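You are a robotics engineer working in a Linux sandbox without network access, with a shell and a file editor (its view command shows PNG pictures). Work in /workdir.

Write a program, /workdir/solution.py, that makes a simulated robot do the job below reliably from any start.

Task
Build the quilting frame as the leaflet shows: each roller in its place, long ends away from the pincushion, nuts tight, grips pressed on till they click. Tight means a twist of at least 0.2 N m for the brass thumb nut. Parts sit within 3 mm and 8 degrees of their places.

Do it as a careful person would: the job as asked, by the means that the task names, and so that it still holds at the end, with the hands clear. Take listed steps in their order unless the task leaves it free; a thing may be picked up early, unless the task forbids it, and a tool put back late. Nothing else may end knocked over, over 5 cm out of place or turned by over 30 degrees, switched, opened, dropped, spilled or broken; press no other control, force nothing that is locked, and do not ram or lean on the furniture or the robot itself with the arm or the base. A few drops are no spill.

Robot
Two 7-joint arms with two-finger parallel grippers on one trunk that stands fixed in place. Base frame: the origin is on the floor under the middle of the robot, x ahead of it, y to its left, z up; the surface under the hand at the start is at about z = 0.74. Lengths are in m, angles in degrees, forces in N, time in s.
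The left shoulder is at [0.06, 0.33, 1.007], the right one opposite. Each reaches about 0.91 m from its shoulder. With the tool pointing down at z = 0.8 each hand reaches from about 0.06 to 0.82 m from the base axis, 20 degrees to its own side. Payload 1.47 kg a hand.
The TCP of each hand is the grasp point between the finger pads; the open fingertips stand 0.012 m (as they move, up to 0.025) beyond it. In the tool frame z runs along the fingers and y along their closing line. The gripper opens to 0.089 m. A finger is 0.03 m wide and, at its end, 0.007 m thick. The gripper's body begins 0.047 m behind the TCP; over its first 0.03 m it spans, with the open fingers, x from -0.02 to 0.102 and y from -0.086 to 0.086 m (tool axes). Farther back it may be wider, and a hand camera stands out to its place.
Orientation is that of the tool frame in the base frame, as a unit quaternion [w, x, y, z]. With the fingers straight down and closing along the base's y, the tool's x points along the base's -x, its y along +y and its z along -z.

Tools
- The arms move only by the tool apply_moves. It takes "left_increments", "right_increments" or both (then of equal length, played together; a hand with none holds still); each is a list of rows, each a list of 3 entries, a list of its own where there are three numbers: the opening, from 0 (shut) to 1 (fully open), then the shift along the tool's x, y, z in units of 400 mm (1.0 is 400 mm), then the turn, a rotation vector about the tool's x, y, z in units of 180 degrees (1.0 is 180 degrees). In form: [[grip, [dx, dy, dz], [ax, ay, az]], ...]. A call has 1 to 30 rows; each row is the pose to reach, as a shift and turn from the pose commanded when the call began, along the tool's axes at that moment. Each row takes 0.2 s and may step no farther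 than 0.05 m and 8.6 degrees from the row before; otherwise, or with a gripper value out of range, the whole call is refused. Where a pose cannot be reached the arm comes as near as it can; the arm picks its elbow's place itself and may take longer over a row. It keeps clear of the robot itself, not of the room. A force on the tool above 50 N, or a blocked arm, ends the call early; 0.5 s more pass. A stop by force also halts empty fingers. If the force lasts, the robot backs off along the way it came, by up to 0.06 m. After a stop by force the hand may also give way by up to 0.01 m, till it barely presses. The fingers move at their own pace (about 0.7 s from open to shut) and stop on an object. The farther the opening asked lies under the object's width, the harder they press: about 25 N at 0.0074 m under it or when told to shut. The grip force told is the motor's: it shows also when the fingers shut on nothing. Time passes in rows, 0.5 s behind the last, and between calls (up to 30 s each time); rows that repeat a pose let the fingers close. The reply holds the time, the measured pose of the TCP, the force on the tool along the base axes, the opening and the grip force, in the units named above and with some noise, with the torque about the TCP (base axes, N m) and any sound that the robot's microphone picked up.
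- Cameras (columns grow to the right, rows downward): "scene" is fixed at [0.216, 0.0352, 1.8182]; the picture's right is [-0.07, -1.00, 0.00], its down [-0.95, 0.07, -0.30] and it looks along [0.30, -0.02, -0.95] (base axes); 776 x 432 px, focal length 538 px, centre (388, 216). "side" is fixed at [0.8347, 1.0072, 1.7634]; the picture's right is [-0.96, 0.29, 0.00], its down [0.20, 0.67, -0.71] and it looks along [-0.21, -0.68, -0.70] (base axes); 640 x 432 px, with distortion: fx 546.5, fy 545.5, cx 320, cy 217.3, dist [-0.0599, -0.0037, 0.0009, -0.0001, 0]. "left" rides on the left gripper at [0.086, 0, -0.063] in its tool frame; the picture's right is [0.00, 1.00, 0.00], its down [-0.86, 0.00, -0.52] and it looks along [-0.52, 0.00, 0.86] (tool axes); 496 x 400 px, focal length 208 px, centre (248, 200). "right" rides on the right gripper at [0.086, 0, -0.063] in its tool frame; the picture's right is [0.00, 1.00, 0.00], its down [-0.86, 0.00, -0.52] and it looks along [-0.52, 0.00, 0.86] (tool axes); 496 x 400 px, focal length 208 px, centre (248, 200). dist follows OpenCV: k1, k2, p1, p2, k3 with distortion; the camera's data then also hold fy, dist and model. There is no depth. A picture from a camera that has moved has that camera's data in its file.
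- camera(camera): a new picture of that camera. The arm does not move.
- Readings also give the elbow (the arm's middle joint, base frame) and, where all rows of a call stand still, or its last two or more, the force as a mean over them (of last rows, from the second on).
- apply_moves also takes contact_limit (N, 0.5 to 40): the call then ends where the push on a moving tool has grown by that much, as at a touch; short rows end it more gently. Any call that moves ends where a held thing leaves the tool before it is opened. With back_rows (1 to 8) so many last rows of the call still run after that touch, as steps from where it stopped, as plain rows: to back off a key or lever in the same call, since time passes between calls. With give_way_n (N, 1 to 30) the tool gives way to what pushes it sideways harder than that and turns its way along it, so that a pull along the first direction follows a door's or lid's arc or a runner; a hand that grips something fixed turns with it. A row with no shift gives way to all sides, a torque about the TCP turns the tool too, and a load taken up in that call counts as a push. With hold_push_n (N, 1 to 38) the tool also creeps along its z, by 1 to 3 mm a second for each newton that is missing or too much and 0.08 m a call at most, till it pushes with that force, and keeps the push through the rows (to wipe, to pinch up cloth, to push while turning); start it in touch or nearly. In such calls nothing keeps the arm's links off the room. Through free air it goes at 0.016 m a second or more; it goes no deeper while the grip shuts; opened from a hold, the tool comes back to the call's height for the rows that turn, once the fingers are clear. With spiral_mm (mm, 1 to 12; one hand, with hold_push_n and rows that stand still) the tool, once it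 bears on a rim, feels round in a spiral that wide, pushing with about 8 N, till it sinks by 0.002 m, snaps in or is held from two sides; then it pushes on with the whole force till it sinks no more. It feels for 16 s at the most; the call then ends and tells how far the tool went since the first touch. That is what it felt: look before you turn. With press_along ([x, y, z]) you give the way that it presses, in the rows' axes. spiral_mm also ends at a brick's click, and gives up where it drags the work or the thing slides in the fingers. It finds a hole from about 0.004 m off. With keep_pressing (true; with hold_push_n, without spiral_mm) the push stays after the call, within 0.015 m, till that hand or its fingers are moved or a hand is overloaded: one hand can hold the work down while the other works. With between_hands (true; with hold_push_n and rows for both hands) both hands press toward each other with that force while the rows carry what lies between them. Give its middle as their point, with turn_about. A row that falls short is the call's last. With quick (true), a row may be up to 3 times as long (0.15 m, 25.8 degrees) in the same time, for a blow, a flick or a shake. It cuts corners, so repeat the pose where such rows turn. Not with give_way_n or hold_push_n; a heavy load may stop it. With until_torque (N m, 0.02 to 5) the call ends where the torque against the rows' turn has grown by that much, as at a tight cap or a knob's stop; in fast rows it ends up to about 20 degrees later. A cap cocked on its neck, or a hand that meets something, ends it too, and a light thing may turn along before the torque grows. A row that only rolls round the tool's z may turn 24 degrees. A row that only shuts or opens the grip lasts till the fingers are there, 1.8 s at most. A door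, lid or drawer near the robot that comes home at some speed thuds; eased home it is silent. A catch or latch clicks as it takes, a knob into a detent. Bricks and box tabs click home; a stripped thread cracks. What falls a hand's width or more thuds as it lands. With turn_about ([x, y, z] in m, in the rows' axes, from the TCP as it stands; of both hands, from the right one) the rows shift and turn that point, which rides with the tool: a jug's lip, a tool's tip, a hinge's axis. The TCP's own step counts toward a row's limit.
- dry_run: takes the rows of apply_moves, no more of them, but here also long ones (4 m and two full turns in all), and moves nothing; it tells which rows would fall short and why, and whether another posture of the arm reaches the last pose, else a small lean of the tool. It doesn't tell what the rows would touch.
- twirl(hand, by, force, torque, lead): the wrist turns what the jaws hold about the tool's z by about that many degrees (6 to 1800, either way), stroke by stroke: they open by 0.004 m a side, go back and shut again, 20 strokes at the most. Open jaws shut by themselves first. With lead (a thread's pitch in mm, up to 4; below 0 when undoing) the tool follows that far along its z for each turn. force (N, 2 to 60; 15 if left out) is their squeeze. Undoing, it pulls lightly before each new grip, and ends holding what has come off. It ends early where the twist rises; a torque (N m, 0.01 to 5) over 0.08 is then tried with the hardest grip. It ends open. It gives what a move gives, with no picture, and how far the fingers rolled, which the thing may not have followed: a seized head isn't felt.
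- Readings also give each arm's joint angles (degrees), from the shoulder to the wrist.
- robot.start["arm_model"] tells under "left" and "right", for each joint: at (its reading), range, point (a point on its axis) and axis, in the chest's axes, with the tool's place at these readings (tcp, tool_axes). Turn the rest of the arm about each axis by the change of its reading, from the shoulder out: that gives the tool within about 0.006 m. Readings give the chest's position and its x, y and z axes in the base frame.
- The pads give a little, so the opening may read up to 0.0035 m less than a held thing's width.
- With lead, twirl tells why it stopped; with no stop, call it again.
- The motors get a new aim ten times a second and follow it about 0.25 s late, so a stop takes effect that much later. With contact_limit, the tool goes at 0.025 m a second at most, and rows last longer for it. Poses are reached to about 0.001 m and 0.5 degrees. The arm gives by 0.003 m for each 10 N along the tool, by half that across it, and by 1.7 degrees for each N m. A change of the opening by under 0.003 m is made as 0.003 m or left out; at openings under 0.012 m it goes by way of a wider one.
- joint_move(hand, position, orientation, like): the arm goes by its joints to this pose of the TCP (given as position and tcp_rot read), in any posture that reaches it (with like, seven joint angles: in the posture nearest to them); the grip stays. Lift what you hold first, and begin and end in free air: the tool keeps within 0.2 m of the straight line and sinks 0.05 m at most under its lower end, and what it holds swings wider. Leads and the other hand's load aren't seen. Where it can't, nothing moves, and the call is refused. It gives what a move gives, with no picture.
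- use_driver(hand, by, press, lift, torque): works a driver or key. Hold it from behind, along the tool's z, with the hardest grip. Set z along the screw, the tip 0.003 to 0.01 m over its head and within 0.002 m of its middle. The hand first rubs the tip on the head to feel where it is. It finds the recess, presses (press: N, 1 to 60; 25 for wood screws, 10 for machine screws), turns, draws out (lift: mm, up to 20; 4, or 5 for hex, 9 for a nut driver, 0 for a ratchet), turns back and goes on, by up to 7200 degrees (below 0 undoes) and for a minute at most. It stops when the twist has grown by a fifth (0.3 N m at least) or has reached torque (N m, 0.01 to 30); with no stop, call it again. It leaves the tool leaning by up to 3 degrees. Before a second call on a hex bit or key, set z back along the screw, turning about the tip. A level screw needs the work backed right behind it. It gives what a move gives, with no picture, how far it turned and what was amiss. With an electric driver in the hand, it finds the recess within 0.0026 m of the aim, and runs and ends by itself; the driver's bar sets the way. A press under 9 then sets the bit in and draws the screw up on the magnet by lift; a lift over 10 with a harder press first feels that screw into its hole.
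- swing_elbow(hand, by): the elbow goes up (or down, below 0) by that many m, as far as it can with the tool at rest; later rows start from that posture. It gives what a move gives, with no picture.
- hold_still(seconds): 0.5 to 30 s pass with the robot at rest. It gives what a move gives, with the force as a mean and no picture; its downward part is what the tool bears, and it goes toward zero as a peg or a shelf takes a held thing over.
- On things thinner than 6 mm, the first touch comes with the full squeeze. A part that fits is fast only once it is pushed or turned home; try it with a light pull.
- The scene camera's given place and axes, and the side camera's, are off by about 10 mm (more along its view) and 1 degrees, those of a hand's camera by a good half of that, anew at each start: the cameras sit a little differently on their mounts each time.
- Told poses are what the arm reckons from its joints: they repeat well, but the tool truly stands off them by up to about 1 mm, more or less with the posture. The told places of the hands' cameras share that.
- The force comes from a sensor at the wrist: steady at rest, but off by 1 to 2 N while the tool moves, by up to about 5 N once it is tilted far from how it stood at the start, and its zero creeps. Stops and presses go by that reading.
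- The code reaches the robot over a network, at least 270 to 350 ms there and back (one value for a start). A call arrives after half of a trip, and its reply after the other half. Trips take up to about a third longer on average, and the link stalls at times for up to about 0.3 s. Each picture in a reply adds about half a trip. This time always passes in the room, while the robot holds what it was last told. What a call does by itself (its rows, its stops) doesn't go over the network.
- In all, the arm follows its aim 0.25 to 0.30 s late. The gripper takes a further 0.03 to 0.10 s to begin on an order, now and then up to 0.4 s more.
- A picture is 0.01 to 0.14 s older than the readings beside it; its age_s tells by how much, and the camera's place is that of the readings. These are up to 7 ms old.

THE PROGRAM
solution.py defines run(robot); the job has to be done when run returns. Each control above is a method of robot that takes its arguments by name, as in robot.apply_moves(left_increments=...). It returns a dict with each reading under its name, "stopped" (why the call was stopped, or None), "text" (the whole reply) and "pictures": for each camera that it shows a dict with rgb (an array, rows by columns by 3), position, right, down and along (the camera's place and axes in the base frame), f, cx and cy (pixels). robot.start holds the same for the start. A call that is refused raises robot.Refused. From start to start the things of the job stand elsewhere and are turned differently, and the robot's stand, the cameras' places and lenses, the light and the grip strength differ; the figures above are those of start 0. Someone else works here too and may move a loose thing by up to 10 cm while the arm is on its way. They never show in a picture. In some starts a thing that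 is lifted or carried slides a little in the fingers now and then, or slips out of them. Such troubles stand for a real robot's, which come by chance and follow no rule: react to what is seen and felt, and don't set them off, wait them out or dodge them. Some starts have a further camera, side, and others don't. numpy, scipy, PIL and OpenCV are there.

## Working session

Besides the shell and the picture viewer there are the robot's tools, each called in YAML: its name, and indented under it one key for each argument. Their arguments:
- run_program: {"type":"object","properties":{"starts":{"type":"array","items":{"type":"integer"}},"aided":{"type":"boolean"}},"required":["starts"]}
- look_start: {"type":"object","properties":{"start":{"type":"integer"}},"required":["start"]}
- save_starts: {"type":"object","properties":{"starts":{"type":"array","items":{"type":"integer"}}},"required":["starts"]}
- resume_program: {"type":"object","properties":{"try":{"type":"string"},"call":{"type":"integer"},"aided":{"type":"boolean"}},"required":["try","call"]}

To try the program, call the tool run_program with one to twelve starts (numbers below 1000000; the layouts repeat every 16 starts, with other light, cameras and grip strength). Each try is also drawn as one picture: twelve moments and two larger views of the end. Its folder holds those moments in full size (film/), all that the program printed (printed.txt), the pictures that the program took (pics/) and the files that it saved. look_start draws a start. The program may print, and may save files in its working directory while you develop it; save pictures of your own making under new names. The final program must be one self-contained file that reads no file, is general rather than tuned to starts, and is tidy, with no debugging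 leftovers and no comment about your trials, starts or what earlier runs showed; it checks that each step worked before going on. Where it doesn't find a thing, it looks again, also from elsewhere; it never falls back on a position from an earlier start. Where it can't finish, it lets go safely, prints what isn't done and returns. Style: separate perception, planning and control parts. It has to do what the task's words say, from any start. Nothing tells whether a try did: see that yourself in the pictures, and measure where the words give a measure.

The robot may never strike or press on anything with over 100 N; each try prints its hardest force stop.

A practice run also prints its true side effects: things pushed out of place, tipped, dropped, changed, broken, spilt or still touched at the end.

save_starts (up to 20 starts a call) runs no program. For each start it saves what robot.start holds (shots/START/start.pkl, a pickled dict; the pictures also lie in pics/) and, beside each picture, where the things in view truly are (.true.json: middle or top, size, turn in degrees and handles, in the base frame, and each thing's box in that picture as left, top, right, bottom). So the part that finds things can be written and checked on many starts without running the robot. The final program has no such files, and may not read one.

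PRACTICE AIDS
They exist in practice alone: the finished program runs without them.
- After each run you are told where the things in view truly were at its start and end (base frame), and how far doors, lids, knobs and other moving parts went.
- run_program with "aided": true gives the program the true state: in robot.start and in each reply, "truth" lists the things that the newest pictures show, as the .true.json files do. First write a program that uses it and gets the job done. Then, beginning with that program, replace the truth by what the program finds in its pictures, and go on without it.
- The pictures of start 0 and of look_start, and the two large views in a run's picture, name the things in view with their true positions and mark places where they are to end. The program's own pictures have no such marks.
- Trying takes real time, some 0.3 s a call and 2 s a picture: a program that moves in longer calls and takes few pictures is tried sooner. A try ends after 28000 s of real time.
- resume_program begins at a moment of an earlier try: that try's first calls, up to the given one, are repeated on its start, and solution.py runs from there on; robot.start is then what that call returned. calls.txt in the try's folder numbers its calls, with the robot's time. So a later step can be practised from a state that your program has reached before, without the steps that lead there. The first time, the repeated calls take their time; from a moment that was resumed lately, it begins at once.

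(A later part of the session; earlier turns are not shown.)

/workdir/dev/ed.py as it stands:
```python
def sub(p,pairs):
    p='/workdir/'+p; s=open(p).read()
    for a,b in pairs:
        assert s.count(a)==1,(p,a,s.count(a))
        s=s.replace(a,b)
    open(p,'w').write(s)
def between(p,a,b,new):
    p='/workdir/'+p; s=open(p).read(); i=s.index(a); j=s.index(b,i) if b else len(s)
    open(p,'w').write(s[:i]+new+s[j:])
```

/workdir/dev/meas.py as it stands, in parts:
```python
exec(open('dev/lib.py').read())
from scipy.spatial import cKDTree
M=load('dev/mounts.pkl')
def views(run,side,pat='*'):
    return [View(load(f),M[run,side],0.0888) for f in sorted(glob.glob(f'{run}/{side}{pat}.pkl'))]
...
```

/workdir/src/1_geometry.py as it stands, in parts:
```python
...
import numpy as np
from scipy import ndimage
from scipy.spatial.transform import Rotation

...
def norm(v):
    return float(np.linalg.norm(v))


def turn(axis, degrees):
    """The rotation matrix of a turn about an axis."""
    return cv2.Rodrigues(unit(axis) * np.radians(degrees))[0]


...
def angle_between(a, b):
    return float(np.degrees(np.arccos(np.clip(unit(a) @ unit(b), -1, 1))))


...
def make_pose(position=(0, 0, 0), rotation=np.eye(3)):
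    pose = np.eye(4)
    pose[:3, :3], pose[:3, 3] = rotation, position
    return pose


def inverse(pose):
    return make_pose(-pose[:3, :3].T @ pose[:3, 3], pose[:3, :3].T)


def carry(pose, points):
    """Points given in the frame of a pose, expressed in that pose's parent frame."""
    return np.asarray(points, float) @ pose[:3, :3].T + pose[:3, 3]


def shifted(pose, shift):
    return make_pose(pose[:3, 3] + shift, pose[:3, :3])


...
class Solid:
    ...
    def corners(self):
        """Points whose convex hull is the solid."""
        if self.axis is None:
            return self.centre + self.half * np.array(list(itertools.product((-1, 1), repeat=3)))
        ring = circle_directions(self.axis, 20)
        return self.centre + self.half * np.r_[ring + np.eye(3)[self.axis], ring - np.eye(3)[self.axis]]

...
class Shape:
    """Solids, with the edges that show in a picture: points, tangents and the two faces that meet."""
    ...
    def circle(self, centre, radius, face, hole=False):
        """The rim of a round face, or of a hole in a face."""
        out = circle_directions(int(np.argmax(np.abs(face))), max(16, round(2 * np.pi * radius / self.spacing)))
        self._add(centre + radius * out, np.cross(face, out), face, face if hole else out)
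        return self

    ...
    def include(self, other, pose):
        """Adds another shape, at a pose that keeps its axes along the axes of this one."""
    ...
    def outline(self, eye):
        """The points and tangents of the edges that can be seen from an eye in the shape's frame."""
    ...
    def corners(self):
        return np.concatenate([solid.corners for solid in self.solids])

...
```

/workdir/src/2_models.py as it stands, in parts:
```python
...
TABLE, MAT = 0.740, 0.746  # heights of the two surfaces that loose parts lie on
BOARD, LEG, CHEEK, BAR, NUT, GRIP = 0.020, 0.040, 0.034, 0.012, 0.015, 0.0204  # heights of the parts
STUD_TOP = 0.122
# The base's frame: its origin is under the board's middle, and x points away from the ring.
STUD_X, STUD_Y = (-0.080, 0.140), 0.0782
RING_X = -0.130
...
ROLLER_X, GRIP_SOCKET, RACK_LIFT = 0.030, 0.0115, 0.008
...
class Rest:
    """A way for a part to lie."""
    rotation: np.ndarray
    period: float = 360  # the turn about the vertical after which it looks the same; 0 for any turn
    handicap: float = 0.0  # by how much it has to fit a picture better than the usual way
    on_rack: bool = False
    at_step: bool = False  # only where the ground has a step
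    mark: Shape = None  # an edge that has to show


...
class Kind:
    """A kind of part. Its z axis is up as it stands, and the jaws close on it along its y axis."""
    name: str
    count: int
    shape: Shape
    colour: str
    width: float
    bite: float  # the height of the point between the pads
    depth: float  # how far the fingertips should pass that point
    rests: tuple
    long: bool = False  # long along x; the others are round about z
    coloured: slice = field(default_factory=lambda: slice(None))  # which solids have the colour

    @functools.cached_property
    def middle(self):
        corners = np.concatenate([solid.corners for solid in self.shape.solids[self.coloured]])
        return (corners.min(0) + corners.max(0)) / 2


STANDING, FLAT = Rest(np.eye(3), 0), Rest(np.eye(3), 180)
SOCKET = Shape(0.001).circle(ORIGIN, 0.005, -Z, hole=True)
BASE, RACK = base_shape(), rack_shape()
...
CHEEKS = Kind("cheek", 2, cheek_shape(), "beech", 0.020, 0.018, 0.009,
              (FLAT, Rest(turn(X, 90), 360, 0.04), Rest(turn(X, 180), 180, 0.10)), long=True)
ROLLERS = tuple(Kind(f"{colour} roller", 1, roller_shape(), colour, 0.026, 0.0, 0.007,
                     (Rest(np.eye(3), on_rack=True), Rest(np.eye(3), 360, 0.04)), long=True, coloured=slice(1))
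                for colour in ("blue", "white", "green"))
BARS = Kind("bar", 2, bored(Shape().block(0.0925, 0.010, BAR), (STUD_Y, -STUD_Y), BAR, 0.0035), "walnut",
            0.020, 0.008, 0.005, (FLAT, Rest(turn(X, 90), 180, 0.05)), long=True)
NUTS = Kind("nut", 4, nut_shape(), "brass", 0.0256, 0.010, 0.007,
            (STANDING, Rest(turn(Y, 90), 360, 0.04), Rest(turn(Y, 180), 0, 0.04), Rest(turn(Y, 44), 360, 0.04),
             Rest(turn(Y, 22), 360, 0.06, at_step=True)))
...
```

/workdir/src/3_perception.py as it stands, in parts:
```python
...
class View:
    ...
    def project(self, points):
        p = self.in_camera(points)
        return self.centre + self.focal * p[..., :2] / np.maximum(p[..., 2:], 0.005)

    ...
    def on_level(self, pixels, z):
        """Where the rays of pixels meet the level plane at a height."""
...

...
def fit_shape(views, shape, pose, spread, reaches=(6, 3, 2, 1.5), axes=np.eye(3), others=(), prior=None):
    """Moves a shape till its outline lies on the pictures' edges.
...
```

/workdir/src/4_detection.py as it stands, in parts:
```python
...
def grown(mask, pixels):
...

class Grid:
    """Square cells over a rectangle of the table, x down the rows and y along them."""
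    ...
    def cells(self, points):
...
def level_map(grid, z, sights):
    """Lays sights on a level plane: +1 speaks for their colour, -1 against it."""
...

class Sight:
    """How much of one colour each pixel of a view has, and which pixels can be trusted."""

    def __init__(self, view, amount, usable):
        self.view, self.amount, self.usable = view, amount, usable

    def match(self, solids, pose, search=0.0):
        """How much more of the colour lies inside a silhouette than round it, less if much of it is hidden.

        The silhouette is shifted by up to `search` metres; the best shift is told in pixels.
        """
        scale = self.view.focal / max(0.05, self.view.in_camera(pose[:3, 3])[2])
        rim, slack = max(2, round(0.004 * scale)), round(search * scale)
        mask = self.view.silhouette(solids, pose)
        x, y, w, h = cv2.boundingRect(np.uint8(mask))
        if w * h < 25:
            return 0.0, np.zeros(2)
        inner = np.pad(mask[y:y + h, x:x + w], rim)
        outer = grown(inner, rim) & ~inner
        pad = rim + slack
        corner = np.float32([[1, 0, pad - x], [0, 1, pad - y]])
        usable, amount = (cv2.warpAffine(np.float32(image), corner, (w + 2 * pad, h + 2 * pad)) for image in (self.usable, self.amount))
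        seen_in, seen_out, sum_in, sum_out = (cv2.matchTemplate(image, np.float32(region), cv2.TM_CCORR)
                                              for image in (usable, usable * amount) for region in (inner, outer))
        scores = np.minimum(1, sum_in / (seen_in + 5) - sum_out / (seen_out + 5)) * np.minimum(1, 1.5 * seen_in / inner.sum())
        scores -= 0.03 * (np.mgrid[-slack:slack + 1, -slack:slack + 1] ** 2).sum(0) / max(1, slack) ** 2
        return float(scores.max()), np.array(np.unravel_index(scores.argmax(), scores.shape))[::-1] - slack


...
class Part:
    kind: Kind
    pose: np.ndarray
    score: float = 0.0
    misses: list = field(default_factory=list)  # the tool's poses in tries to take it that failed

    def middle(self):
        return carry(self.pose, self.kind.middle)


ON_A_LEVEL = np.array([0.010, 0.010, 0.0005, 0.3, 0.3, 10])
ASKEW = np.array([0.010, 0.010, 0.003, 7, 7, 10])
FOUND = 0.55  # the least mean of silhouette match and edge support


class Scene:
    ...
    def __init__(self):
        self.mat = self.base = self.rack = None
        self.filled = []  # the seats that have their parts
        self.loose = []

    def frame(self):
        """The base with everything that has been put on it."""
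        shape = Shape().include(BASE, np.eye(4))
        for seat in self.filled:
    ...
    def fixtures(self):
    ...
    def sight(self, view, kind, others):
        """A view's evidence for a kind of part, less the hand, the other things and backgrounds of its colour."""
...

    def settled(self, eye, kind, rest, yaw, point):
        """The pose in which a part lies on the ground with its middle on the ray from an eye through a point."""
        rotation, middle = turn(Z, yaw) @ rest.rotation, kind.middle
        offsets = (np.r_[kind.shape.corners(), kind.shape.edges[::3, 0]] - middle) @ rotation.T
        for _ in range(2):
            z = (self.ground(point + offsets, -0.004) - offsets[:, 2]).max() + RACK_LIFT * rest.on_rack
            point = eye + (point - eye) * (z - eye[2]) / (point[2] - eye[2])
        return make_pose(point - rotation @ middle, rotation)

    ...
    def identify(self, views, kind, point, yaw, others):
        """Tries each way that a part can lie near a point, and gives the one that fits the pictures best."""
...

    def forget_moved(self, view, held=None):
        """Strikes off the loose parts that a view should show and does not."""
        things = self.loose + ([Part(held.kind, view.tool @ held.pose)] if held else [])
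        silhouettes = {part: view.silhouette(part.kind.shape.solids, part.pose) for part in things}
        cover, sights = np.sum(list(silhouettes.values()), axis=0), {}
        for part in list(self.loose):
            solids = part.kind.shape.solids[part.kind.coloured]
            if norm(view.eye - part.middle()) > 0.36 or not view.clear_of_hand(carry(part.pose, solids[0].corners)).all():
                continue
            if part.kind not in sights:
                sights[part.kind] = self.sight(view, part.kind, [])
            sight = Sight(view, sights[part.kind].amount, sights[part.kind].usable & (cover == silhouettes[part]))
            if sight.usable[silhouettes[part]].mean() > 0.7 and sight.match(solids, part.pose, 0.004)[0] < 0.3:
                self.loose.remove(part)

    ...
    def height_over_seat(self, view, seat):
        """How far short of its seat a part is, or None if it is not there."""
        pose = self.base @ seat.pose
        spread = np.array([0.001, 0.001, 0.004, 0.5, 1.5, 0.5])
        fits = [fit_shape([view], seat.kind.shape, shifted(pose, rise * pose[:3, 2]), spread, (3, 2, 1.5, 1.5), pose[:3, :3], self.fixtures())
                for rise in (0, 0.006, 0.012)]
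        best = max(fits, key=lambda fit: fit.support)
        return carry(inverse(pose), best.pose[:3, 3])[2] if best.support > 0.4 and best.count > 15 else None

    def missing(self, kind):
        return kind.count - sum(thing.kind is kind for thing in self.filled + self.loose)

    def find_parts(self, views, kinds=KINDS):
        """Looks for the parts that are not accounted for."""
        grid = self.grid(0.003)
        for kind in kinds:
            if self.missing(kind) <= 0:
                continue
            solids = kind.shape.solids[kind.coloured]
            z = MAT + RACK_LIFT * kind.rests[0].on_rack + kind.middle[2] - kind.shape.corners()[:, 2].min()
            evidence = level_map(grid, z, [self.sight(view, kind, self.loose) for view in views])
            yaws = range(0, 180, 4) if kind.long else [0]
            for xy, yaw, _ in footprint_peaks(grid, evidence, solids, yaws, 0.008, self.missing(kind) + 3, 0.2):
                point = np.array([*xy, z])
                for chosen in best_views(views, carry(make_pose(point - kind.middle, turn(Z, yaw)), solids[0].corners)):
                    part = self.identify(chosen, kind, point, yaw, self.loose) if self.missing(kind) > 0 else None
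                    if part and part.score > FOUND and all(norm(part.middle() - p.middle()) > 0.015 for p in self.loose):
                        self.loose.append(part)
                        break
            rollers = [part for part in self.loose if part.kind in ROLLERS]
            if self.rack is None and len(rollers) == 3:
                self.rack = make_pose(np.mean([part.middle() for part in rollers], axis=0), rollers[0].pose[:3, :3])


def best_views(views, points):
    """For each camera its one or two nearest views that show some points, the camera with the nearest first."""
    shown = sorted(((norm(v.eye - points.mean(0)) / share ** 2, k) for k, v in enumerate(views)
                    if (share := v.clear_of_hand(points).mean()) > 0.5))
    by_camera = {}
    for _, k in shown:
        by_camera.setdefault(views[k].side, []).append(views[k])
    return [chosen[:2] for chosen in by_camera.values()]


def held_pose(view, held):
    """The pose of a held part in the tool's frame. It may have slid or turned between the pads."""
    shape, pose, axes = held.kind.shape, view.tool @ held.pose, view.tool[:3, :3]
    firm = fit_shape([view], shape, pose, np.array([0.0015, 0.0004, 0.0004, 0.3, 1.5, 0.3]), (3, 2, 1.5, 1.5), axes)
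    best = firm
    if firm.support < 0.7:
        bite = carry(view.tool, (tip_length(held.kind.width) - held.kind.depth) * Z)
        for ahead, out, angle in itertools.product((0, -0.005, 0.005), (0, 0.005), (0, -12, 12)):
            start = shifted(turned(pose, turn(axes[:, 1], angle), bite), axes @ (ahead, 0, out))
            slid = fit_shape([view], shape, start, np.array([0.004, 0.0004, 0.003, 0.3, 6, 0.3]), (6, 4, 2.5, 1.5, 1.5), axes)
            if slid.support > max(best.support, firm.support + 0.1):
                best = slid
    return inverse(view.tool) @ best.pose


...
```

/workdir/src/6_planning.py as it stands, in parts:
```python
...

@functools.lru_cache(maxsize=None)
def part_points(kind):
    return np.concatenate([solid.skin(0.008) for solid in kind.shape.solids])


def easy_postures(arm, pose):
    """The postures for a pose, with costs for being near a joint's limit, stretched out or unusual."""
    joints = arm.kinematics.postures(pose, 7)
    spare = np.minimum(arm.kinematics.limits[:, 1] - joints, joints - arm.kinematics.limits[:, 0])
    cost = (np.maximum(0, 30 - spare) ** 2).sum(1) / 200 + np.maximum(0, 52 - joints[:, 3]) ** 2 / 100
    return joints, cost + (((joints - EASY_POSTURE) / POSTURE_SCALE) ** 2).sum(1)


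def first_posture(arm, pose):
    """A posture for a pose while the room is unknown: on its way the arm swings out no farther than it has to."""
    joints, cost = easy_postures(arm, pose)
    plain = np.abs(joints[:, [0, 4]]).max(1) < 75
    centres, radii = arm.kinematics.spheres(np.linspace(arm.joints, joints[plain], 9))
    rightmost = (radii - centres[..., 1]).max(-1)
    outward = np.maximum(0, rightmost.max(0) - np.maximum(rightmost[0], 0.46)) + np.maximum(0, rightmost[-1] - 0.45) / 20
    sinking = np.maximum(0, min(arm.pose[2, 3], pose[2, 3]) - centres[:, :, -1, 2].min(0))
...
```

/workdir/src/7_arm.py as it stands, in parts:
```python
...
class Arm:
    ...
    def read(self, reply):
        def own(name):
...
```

```bash
cd /workdir; mkdir -p bak; cp -r src bak/src_018; cat > /tmp/e1.py <<'EOF'
exec(open('/workdir/dev/ed.py').read())
sub('src/1_geometry.py',[("from scipy import ndimage\n","from scipy.spatial import cKDTree\n")])
sub('src/2_models.py',[
('''    on_rack: bool = False
    at_step: bool = False  # only where the ground has a step
    mark: Shape = None  # an edge that has to show
''','''    lift: float = 0.0  # how high over the ground something holds it
    at_step: bool = False  # only where the ground has a step
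    mark: Shape = None  # an edge that has to show
    roll: float = 0  # by how much a long part has fallen over
    propped: bool = False  # on something else, and so askew
'''),
('''    coloured: slice = field(default_factory=lambda: slice(None))  # which solids have the colour

''','''    coloured: slice = field(default_factory=lambda: slice(None))  # which solids have the colour
    fallen: tuple = None  # of a long part that has fallen over: its upright kind, and that kind's frame in this one

    @property
    def upright(self):
        return self.fallen[0] if self.fallen else self

'''),
('''STANDING, FLAT = Rest(np.eye(3), 0), Rest(np.eye(3), 180)
''','''@functools.lru_cache(maxsize=None)
def fallen_over(kind, roll):
    """A long part on its side or its back counts as a kind of its own, whose z axis is up again."""
    if not roll:
        return kind
    _, width, height = np.ptp(kind.shape.corners() @ turn(X, roll).T, axis=0)
    frame = make_pose(height / 2 * Z - turn(X, roll) @ kind.middle, turn(X, roll))
    return replace(kind, shape=Shape().include(kind.shape, frame), width=width, bite=0.55 * height, depth=0.007,
                   rests=(Rest(np.eye(3)),), fallen=(kind, frame))


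def propped_rests(kind):
    """The ways for a long part to lie across something."""
    return [Rest(turn(Y, slope), 360, rest.handicap + 0.05, lift, roll=rest.roll, propped=True)
            for rest in kind.rests if not rest.lift and rest.roll < 180
            for slope, lift in itertools.product((0, 8, -8, 16, -16), (0, 0.02))]


STANDING, FLAT = Rest(np.eye(3), 0), Rest(np.eye(3), 180)
'''),
("(FLAT, Rest(turn(X, 90), 360, 0.04), Rest(turn(X, 180), 180, 0.10))","(FLAT, Rest(np.eye(3), 360, 0.04, roll=90), Rest(np.eye(3), 180, 0.10, roll=180))"),
("(Rest(np.eye(3), on_rack=True), Rest(np.eye(3), 360, 0.04))","(Rest(np.eye(3), lift=RACK_LIFT), Rest(np.eye(3), 360, 0.04))"),
("(FLAT, Rest(turn(X, 90), 180, 0.05))","(FLAT, Rest(np.eye(3), 180, 0.05, roll=90))"),
])
# detection
between('src/4_detection.py','    def settled(self, eye','    def forget_moved','')
sub('src/4_detection.py',[
('''    misses: list = field(default_factory=list)  # the tool's poses in tries to take it that failed
''',''),
('''ASKEW = np.array([0.010, 0.010, 0.003, 7, 7, 10])
FOUND = 0.55  # the least mean of silhouette match and edge support
''','''ASKEW = np.array([0.010, 0.010, 0.003, 7, 7, 10])
PROPPED = np.array([0.010, 0.010, 0.010, 10, 7, 10])
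STILL_THERE, FOUND, SURE = 0.5, 0.55, 0.78  # means of silhouette match and edge support
'''),
('''        self.loose = []

''','''        self.loose = []
        self.misses = []  # the tool's poses in tries to take something that failed
        self.last_seen = None  # where a part was before it went missing

'''),
('''        return kind.count - sum(thing.kind is kind for thing in self.filled + self.loose)
''','''        return kind.count - sum(thing.kind.upright is kind for thing in self.filled + self.loose)

    def add_part(self, part, least):
        """Takes up a part that shows well enough and is not one that is known already."""
        new = part and part.score > least and all(norm(part.middle() - other.middle()) > 0.015 for other in self.loose)
        self.loose += [part] if new else []
        return new
'''),
('''            z = MAT + RACK_LIFT * kind.rests[0].on_rack + kind.middle[2]''','''            z = MAT + kind.rests[0].lift + kind.middle[2]'''),
('''                    part = self.identify(chosen, kind, point, yaw, self.loose) if self.missing(kind) > 0 else None
                    if part and part.score > FOUND and all(norm(part.middle() - p.middle()) > 0.015 for p in self.loose):
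                        self.loose.append(part)
                        break
''','''                    if self.missing(kind) <= 0 or self.add_part(Examination(self, chosen, kind, point, self.loose).best(yaw), FOUND):
                        break
'''),
('''

def best_views(views, points):''','''
    def find_by_outline(self, view, kind):
        """Looks for a long part by its edges alone: on the table or the board it may have no colour of its own."""
        grid, found = self.grid(0.002), []
        edges = Sight(view, edge_strength(view), ~grown(view.fingers, 3))
        for lying, ground in itertools.product({fallen_over(kind, rest.roll) for rest in kind.rests}, (TABLE, MAT + BOARD)):
            points = lying.shape.edges[:, 0]
            top = points[points[:, 2] > points[:, 2].max() - 1e-6]
            evidence = level_map(grid, ground + top[0, 2], [edges])
            for xy, yaw in outline_peaks(grid, evidence, top, np.abs(self.ground(grid.points(0)) - ground) < 0.01, 4):
                guess = Part(lying, make_pose((*xy, ground), turn(Z, yaw)))
                found.append(Examination(self, [view], kind, guess.middle(), self.loose).confirm(guess))
        self.add_part(max(filter(None, found), key=lambda part: part.score, default=None), 0.62)


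class Examination:
    """Compares some views with the ways in which a kind of part may lie near a point."""

    def __init__(self, scene, views, kind, point, others):
        self.scene, self.views, self.kind, self.point = scene, views, kind, point
        self.sights = [scene.sight(view, kind, others) for view in views]
        near = [part for part in others if norm(part.middle() - point) < 0.06 + 0.1 * (kind.long + part.kind.long)]
        self.hiding = scene.fixtures() + [(part.kind.shape, part.pose) for part in near]

    def settled(self, kind, rest, yaw, point):
        """The pose in which a part rests with its middle on the first view's ray through a point."""
        eye, rotation = self.views[0].eye, turn(Z, yaw) @ rest.rotation
        offsets = (np.r_[kind.shape.corners(), kind.shape.edges[::3, 0]] - kind.middle) @ rotation.T
        for _ in range(2):
            z = (self.scene.ground(point + offsets, -0.004) - offsets[:, 2]).max() + rest.lift
            point = eye + (point - eye) * (z - eye[2]) / (point[2] - eye[2])
        return make_pose(point - rotation @ kind.middle, rotation)

    def guess(self, rest, yaw):
        """The part at a pose where its silhouette covers its colour, scored by how well it does."""
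        view, kind = self.views[0], fallen_over(self.kind, rest.roll)
        solids, pose = kind.shape.solids[kind.coloured], self.settled(kind, rest, yaw, self.point)
        score, shift = self.sights[0].match(solids, pose, 0.012)
        middle = carry(pose, kind.middle)
        pose = self.settled(kind, rest, yaw, view.on_level(view.project(middle) + shift, middle[2]))
        return Part(kind, pose, np.mean([score] + [sight.match(solids, pose, 0.002)[0] for sight in self.sights[1:]]))

    def fitted(self, part, spread, handicap=0.0, least_match=0.0):
        """The part moved onto the pictures' edges, with its score; None if too little of it shows."""
        kind = part.kind
        fit = fit_shape(self.views, kind.shape, part.pose, spread, (4, 3, 2, 1.5, 1.5), others=self.hiding)
        match = np.mean([sight.match(kind.shape.solids[kind.coloured], fit.pose)[0] for sight in self.sights])
        return Part(kind, fit.pose, (fit.support + max(match, least_match)) / 2 - handicap) if fit.count > 15 else None

    def confirm(self, part):
        """A part, fitted from where it is thought to lie. Its edges will do if a shadow spoils its colour."""
        level = np.abs(part.pose[2, :3]).max() > np.cos(np.radians(1.5))
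        return self.fitted(part, ON_A_LEVEL if level else ASKEW, 0.02, 0.55)

    def as_resting(self, rest, guess):
        """A guess, fitted; None if what is seen rules that way of lying out."""
        kind = guess.kind
        uneven = not rest.lift and np.ptp(self.scene.ground(carry(guess.pose, kind.shape.solids[0].corners))) > 0
        if guess.score < 0.25 or (rest.at_step and not uneven):
            return None
        spread = PROPPED if rest.propped else ASKEW if uneven and (kind.long or rest.period) else ON_A_LEVEL
        part = self.fitted(guess, spread, rest.handicap)
        if part and rest.mark and fit_shape(self.views, rest.mark, part.pose, ON_A_LEVEL / 10, (2, 1.5)).support < 0.7:
            return None
        return None if part and rest.at_step and angle_between(part.pose[:3, 2], Z) < 13 else part

    def likeliest(self, rests, yaw, count):
        """Fits of so many of the best guesses for some ways of lying."""
        step = 180 if self.kind.long else 22.5
        guesses = [(rest, self.guess(rest, yaw + angle)) for rest in rests for angle in np.arange(0, max(1, rest.period), step)]
        guesses.sort(key=lambda guess: -guess[1].score)
        return list(filter(None, (self.as_resting(*guess) for guess in guesses[:count])))

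    def best(self, yaw, known=None):
        """The part as it fits the pictures best, or None."""
        found = [part for rest in self.kind.rests for part in self.likeliest([rest], yaw, 3)]
        if known:
            found += filter(None, [self.confirm(known)])
        if self.kind.long and found and max(part.score for part in found) < SURE:
            found += self.likeliest(propped_rests(self.kind), yaw, 6)
        return max(found, key=lambda part: part.score, default=None)


def best_views(views, points):'''),
('''class Sight:
''','''def edge_strength(view):
    """For each pixel how surely an edge runs through it."""
    slopes = np.stack([cv2.Sobel(view.smooth, cv2.CV_32F, *order) for order in ((1, 0), (0, 1))], -1)
    return np.float32(np.clip(np.sqrt((slopes ** 2).sum((-1, -2))) / 50, 0, 1))


def outline_peaks(grid, evidence, outline, allowed, count):
    """The allowed places, and the turns, at which the points of an outline have the most evidence."""
    radius = grid.cell * np.ceil(np.linalg.norm(outline[:, :2], axis=1).max() / grid.cell)
    patch, yaws, scores = Grid((-radius, -radius), (radius - 1e-9, radius - 1e-9), grid.cell), np.arange(0, 360, 2), []
    for yaw in yaws:
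        kernel = np.zeros(patch.size, np.float32)
        np.add.at(kernel, patch.cells(outline @ turn(Z, yaw).T), 1 / len(outline))
        scores.append(cv2.filter2D(evidence, -1, kernel, borderType=cv2.BORDER_CONSTANT))
    best, best_yaw = np.where(allowed, np.max(scores, axis=0), -9), np.argmax(scores, axis=0)
    for _ in range(count):
        cell = np.unravel_index(best.argmax(), best.shape)
        yield grid.low + grid.cell * np.array(cell), yaws[best_yaw[cell]]
        cv2.circle(best, (int(cell[1]), int(cell[0])), round(0.012 / grid.cell), -9, -1)


class Sight:
'''),
('''        spread = np.array([0.001, 0.001, 0.004, 0.5, 1.5, 0.5])
        fits = [fit_shape([view], seat.kind.shape, shifted(pose, rise * pose[:3, 2]), spread, (3, 2, 1.5, 1.5), pose[:3, :3], self.fixtures())
                for rise in (0, 0.006, 0.012)]
        best = max(fits, key=lambda fit: fit.support)
        return carry(inverse(pose), best.pose[:3, 3])[2] if best.support > 0.4 and best.count > 15 else None
''','''        spread = np.array([0.001, 0.001, 0.004, 0.5, 1.5, 0.5])
        if seat.kind is NUTS:  # it may sit cocked on the start of the thread
            spread = np.array([0.0015, 0.0015, 0.004, 6, 6, 0.5])
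        fits = [fit_shape([view], seat.kind.shape, shifted(pose, rise * pose[:3, 2]), spread, (3, 2, 1.5, 1.5), pose[:3, :3], self.fixtures())
                for rise in (0, 0.006, 0.012)]
        best = max(fits, key=lambda fit: fit.support)
        if best.support > 0.4 and best.count > 15:
            return carry(inverse(pose), best.pose[:3, 3])[2]
        if seat.kind is NUTS and self.sight(view, NUTS, []).match(NUTS.shape.solids, shifted(pose, NUT_START * Z), 0.004)[0] > 0.5:
            return NUT_START
        return None
'''),
('''    firm = fit_shape([view], shape, pose, np.array([0.0015, 0.0004, 0.0004, 0.3, 1.5, 0.3]), (3, 2, 1.5, 1.5), axes)
''','''    firm = fit_shape([view], shape, pose, np.array([0.0015, 0.0004, 0.0004, 0.3, 1.5 if held.kind.long else 0.6, 0.3]), (3, 2, 1.5, 1.5), axes)
'''),
])
sub('src/2_models.py',[("STUD_TOP = 0.122\n","STUD_TOP = 0.122\nNUT_START = 0.005  # how high over its seat a nut meets the thread\n")])
EOF
python /tmp/e1.py; grep -n ndimage src/*.py; cat dev/det.py; grep -n "NUT \|HEIGHT nut" runs/018_start19/log.txt | cut -c1-150 | head -40
```

```text
exec(open('/workdir/dev/lib.py').read())
import json
def T(s):
    out={}
    for f in glob.glob(f'/workdir/shots/{s%16}/pics/*.true.json'):
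        for t in json.load(open(f))['things']: out[(t['name'],tuple(t['centre']))]=t
    return list(out.values())
def report(sc,th):
    out=[]
    for p in sc.loose:
        k=p.kind.name.split()[-1]; c=[t for t in th if k in t['name']]; m=carry(p.pose,p.kind.shape.middle())
        t=min(c,key=lambda t:norm(m-t['centre'])) if c else None; tilt=angle_between(p.pose[:3,2],Z)
        if t is not None and norm(m-t['centre'])<0.02:
            e=(m-t['centre'])*1000; bad=norm(e)>5 or (k!='roller' and abs(min(tilt,180-tilt*(k=='leg'))-t['tilt'])>6)
            if bad or p.score<0.65: out.append(f"{p.kind.name} s{p.score:.2f} e{e.round(0)} tilt {tilt:.0f}/{t['tilt']}")
        elif k not in('grip','nut') or p.score<0.65 or tilt>3: out.append(f"{p.kind.name}? s{p.score:.2f} {m.round(3)} tilt {tilt:.0f}")
    print('  missing',{k.name:sc.missing(k) for k in KINDS if sc.missing(k)},'; '.join(out))
if __name__=='__main__':
  M=load('dev/mounts.pkl'); ims=[]
  for s in map(int,sys.argv[1:]):
    run=f'runs/005_start{s}'; th=T(s); b=[t for t in th if 'base' in t['name']][0]
    V={n:View(load(f'{run}/{n}.pkl'),M[run,'left' if 'left' in n else 'right'],0.0888,n[:4]) for n in ('left0','right0','leftc0','leftc1','leftc2','rightc0','rightc1','left1','right1')}
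    sc=Scene(); t0=time.time(); sc.find_mat([V['left0'],V['right0']]); t1=time.time(); sc.find_base([V['left0'],V['right0']]); t2=time.time()
    sc.find_parts(list(V.values())); t3=time.time()
    print(s,'mat',(sc.mat[:2,3]-b['centre'][:2]).round(4),round(heading(sc.mat[:3,0]),1),'base',(sc.base[:2,3]-b['centre'][:2]).round(4),round(heading(sc.base[:3,0])-b['yaw'],1),np.round([t1-t0,t2-t1,t3-t2],1))
    report(sc,th)
417: HEIGHT nut None TRUTH-mine [-0.1, 3.5, 10.5] tilt 30 yaw 50.0 
423: HEIGHT nut None TRUTH-mine [-0.7, 3.6, 10.5] tilt 30 yaw 50.0 
428: HEIGHT nut 12.2 TRUTH-mine [0.1, 2.1, 10.5] tilt 30 yaw 50.0 
456: HEIGHT nut 5.5 TRUTH-mine [-157.2, 3.1, 10.5] tilt 29 yaw 50.0 
488: HEIGHT nut 5.0 TRUTH-mine [-1.6, 0.7, 5.5] tilt 0 yaw -72.0 
516: HEIGHT nut 5.4 TRUTH-mine [-1.1, -0.3, 5.5] tilt 0 yaw 9.0 
523: NUT [733.9, 168.4, 856.2]  TRUTH-mine [-154.9, 2.6, 6.3] tilt 27 yaw 51.0 
533: NUT [735.2, 167.9, 857.2]  TRUTH-mine [-156.2, 3.1, 5.3] tilt 26 yaw 51.0 
546: NUT [734.6, 168.3, 854.7]  TRUTH-mine [-156.6, 1.7, 7.8] tilt 22 yaw 51.0 
557: NUT [735.0, 168.3, 852.0]  TRUTH-mine [-157.0, -0.3, 5.5] tilt 0 yaw 53.0 
574: NUT [577.5, 168.3, 856.9]  TRUTH-mine [0.5, -0.3, 0.6] tilt 0 yaw 53.0 
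584: NUT [578.4, 168.2, 857.4]  TRUTH-mine [-1.4, -0.2, 0.1] tilt 0 yaw 124.0 
597: NUT [578.0, 168.1, 854.7]  TRUTH-mine [-1.0, -0.1, -1.2] tilt 0 yaw 53.0 
610: NUT [577.5, 168.1, 852.5]  TRUTH-mine [-0.5, -0.1, -1.0] tilt 0 yaw 27.0 
625: NUT [580.5, 166.5, 856.3]  TRUTH-mine [-4.5, 1.5, -4.8] tilt 0 yaw 6.0 
635: NUT [580.5, 166.5, 855.5] (not seen) TRUTH-mine [-2.5, 2.5, -4.0] tilt 0 yaw 5.0 
642: NUT [580.5, 166.5, 854.7] (not seen) TRUTH-mine [-7.5, -2.5, -3.2] tilt 0 yaw 8.0 
649: NUT [580.6, 169.4, 852.4]  TRUTH-mine [-0.6, 0.6, -0.9] tilt 0 yaw 6.0 
679: NUT [737.0, -49.7, 856.4]  TRUTH-mine [0.0, 0.7, 1.1] tilt 0 yaw -71.0 
689: NUT [736.8, -49.9, 856.1]  TRUTH-mine [-0.8, 0.9, 1.4] tilt 0 yaw 144.0 
702: NUT [736.0, -51.0, 854.8]  TRUTH-mine [-0.0, 1.0, 0.7] tilt 0 yaw -70.0 
715: NUT [735.4, -51.9, 852.4]  TRUTH-mine [-0.4, 0.9, 2.1] tilt 0 yaw 69.0 
728: NUT [735.0, -52.7, 851.3]  TRUTH-mine [0.0, 0.7, 1.2] tilt 0 yaw -147.0 
739: NUT [734.7, -53.4, 850.3]  TRUTH-mine [-0.7, 0.4, 1.2] tilt 0 yaw -93.0 
757: NUT [578.2, -53.4, 857.2]  TRUTH-mine [-0.2, 0.4, 0.3] tilt 0 yaw 9.0 
767: NUT [578.9, -53.7, 857.0]  TRUTH-mine [-1.9, 0.7, 0.5] tilt 0 yaw 79.0 
780: NUT [578.2, -53.8, 854.3]  TRUTH-mine [-1.2, 0.8, -0.8] tilt 0 yaw 11.0 
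793: NUT [577.6, -53.2, 852.1]  TRUTH-mine [-1.6, 0.2, -0.6] tilt 0 yaw -19.0 
808: NUT [577.8, -53.2, 857.0] (not seen) TRUTH-mine [-1.8, 0.2, -5.5] tilt 0 yaw -23.0 
818: NUT [577.8, -53.2, 856.2] (not seen) TRUTH-mine [-1.8, 1.2, -4.7] tilt 0 yaw -24.0 
831: NUT [576.0, -53.0, 852.0]  TRUTH-mine [-1.0, 1.0, -0.5] tilt 0 yaw -25.0 
840: NUT [575.7, -53.3, 852.1]  TRUTH-mine [-0.7, 1.3, -0.6] tilt 0 yaw -26.0 
847: NUT [575.7, -53.2, 851.9]  TRUTH-mine [-0.7, 1.2, -0.4] tilt 0 yaw -27.0 
854: NUT [575.7, -53.3, 852.1]  TRUTH-mine [-0.7, 1.3, -0.6] tilt 0 yaw -27.0 
```

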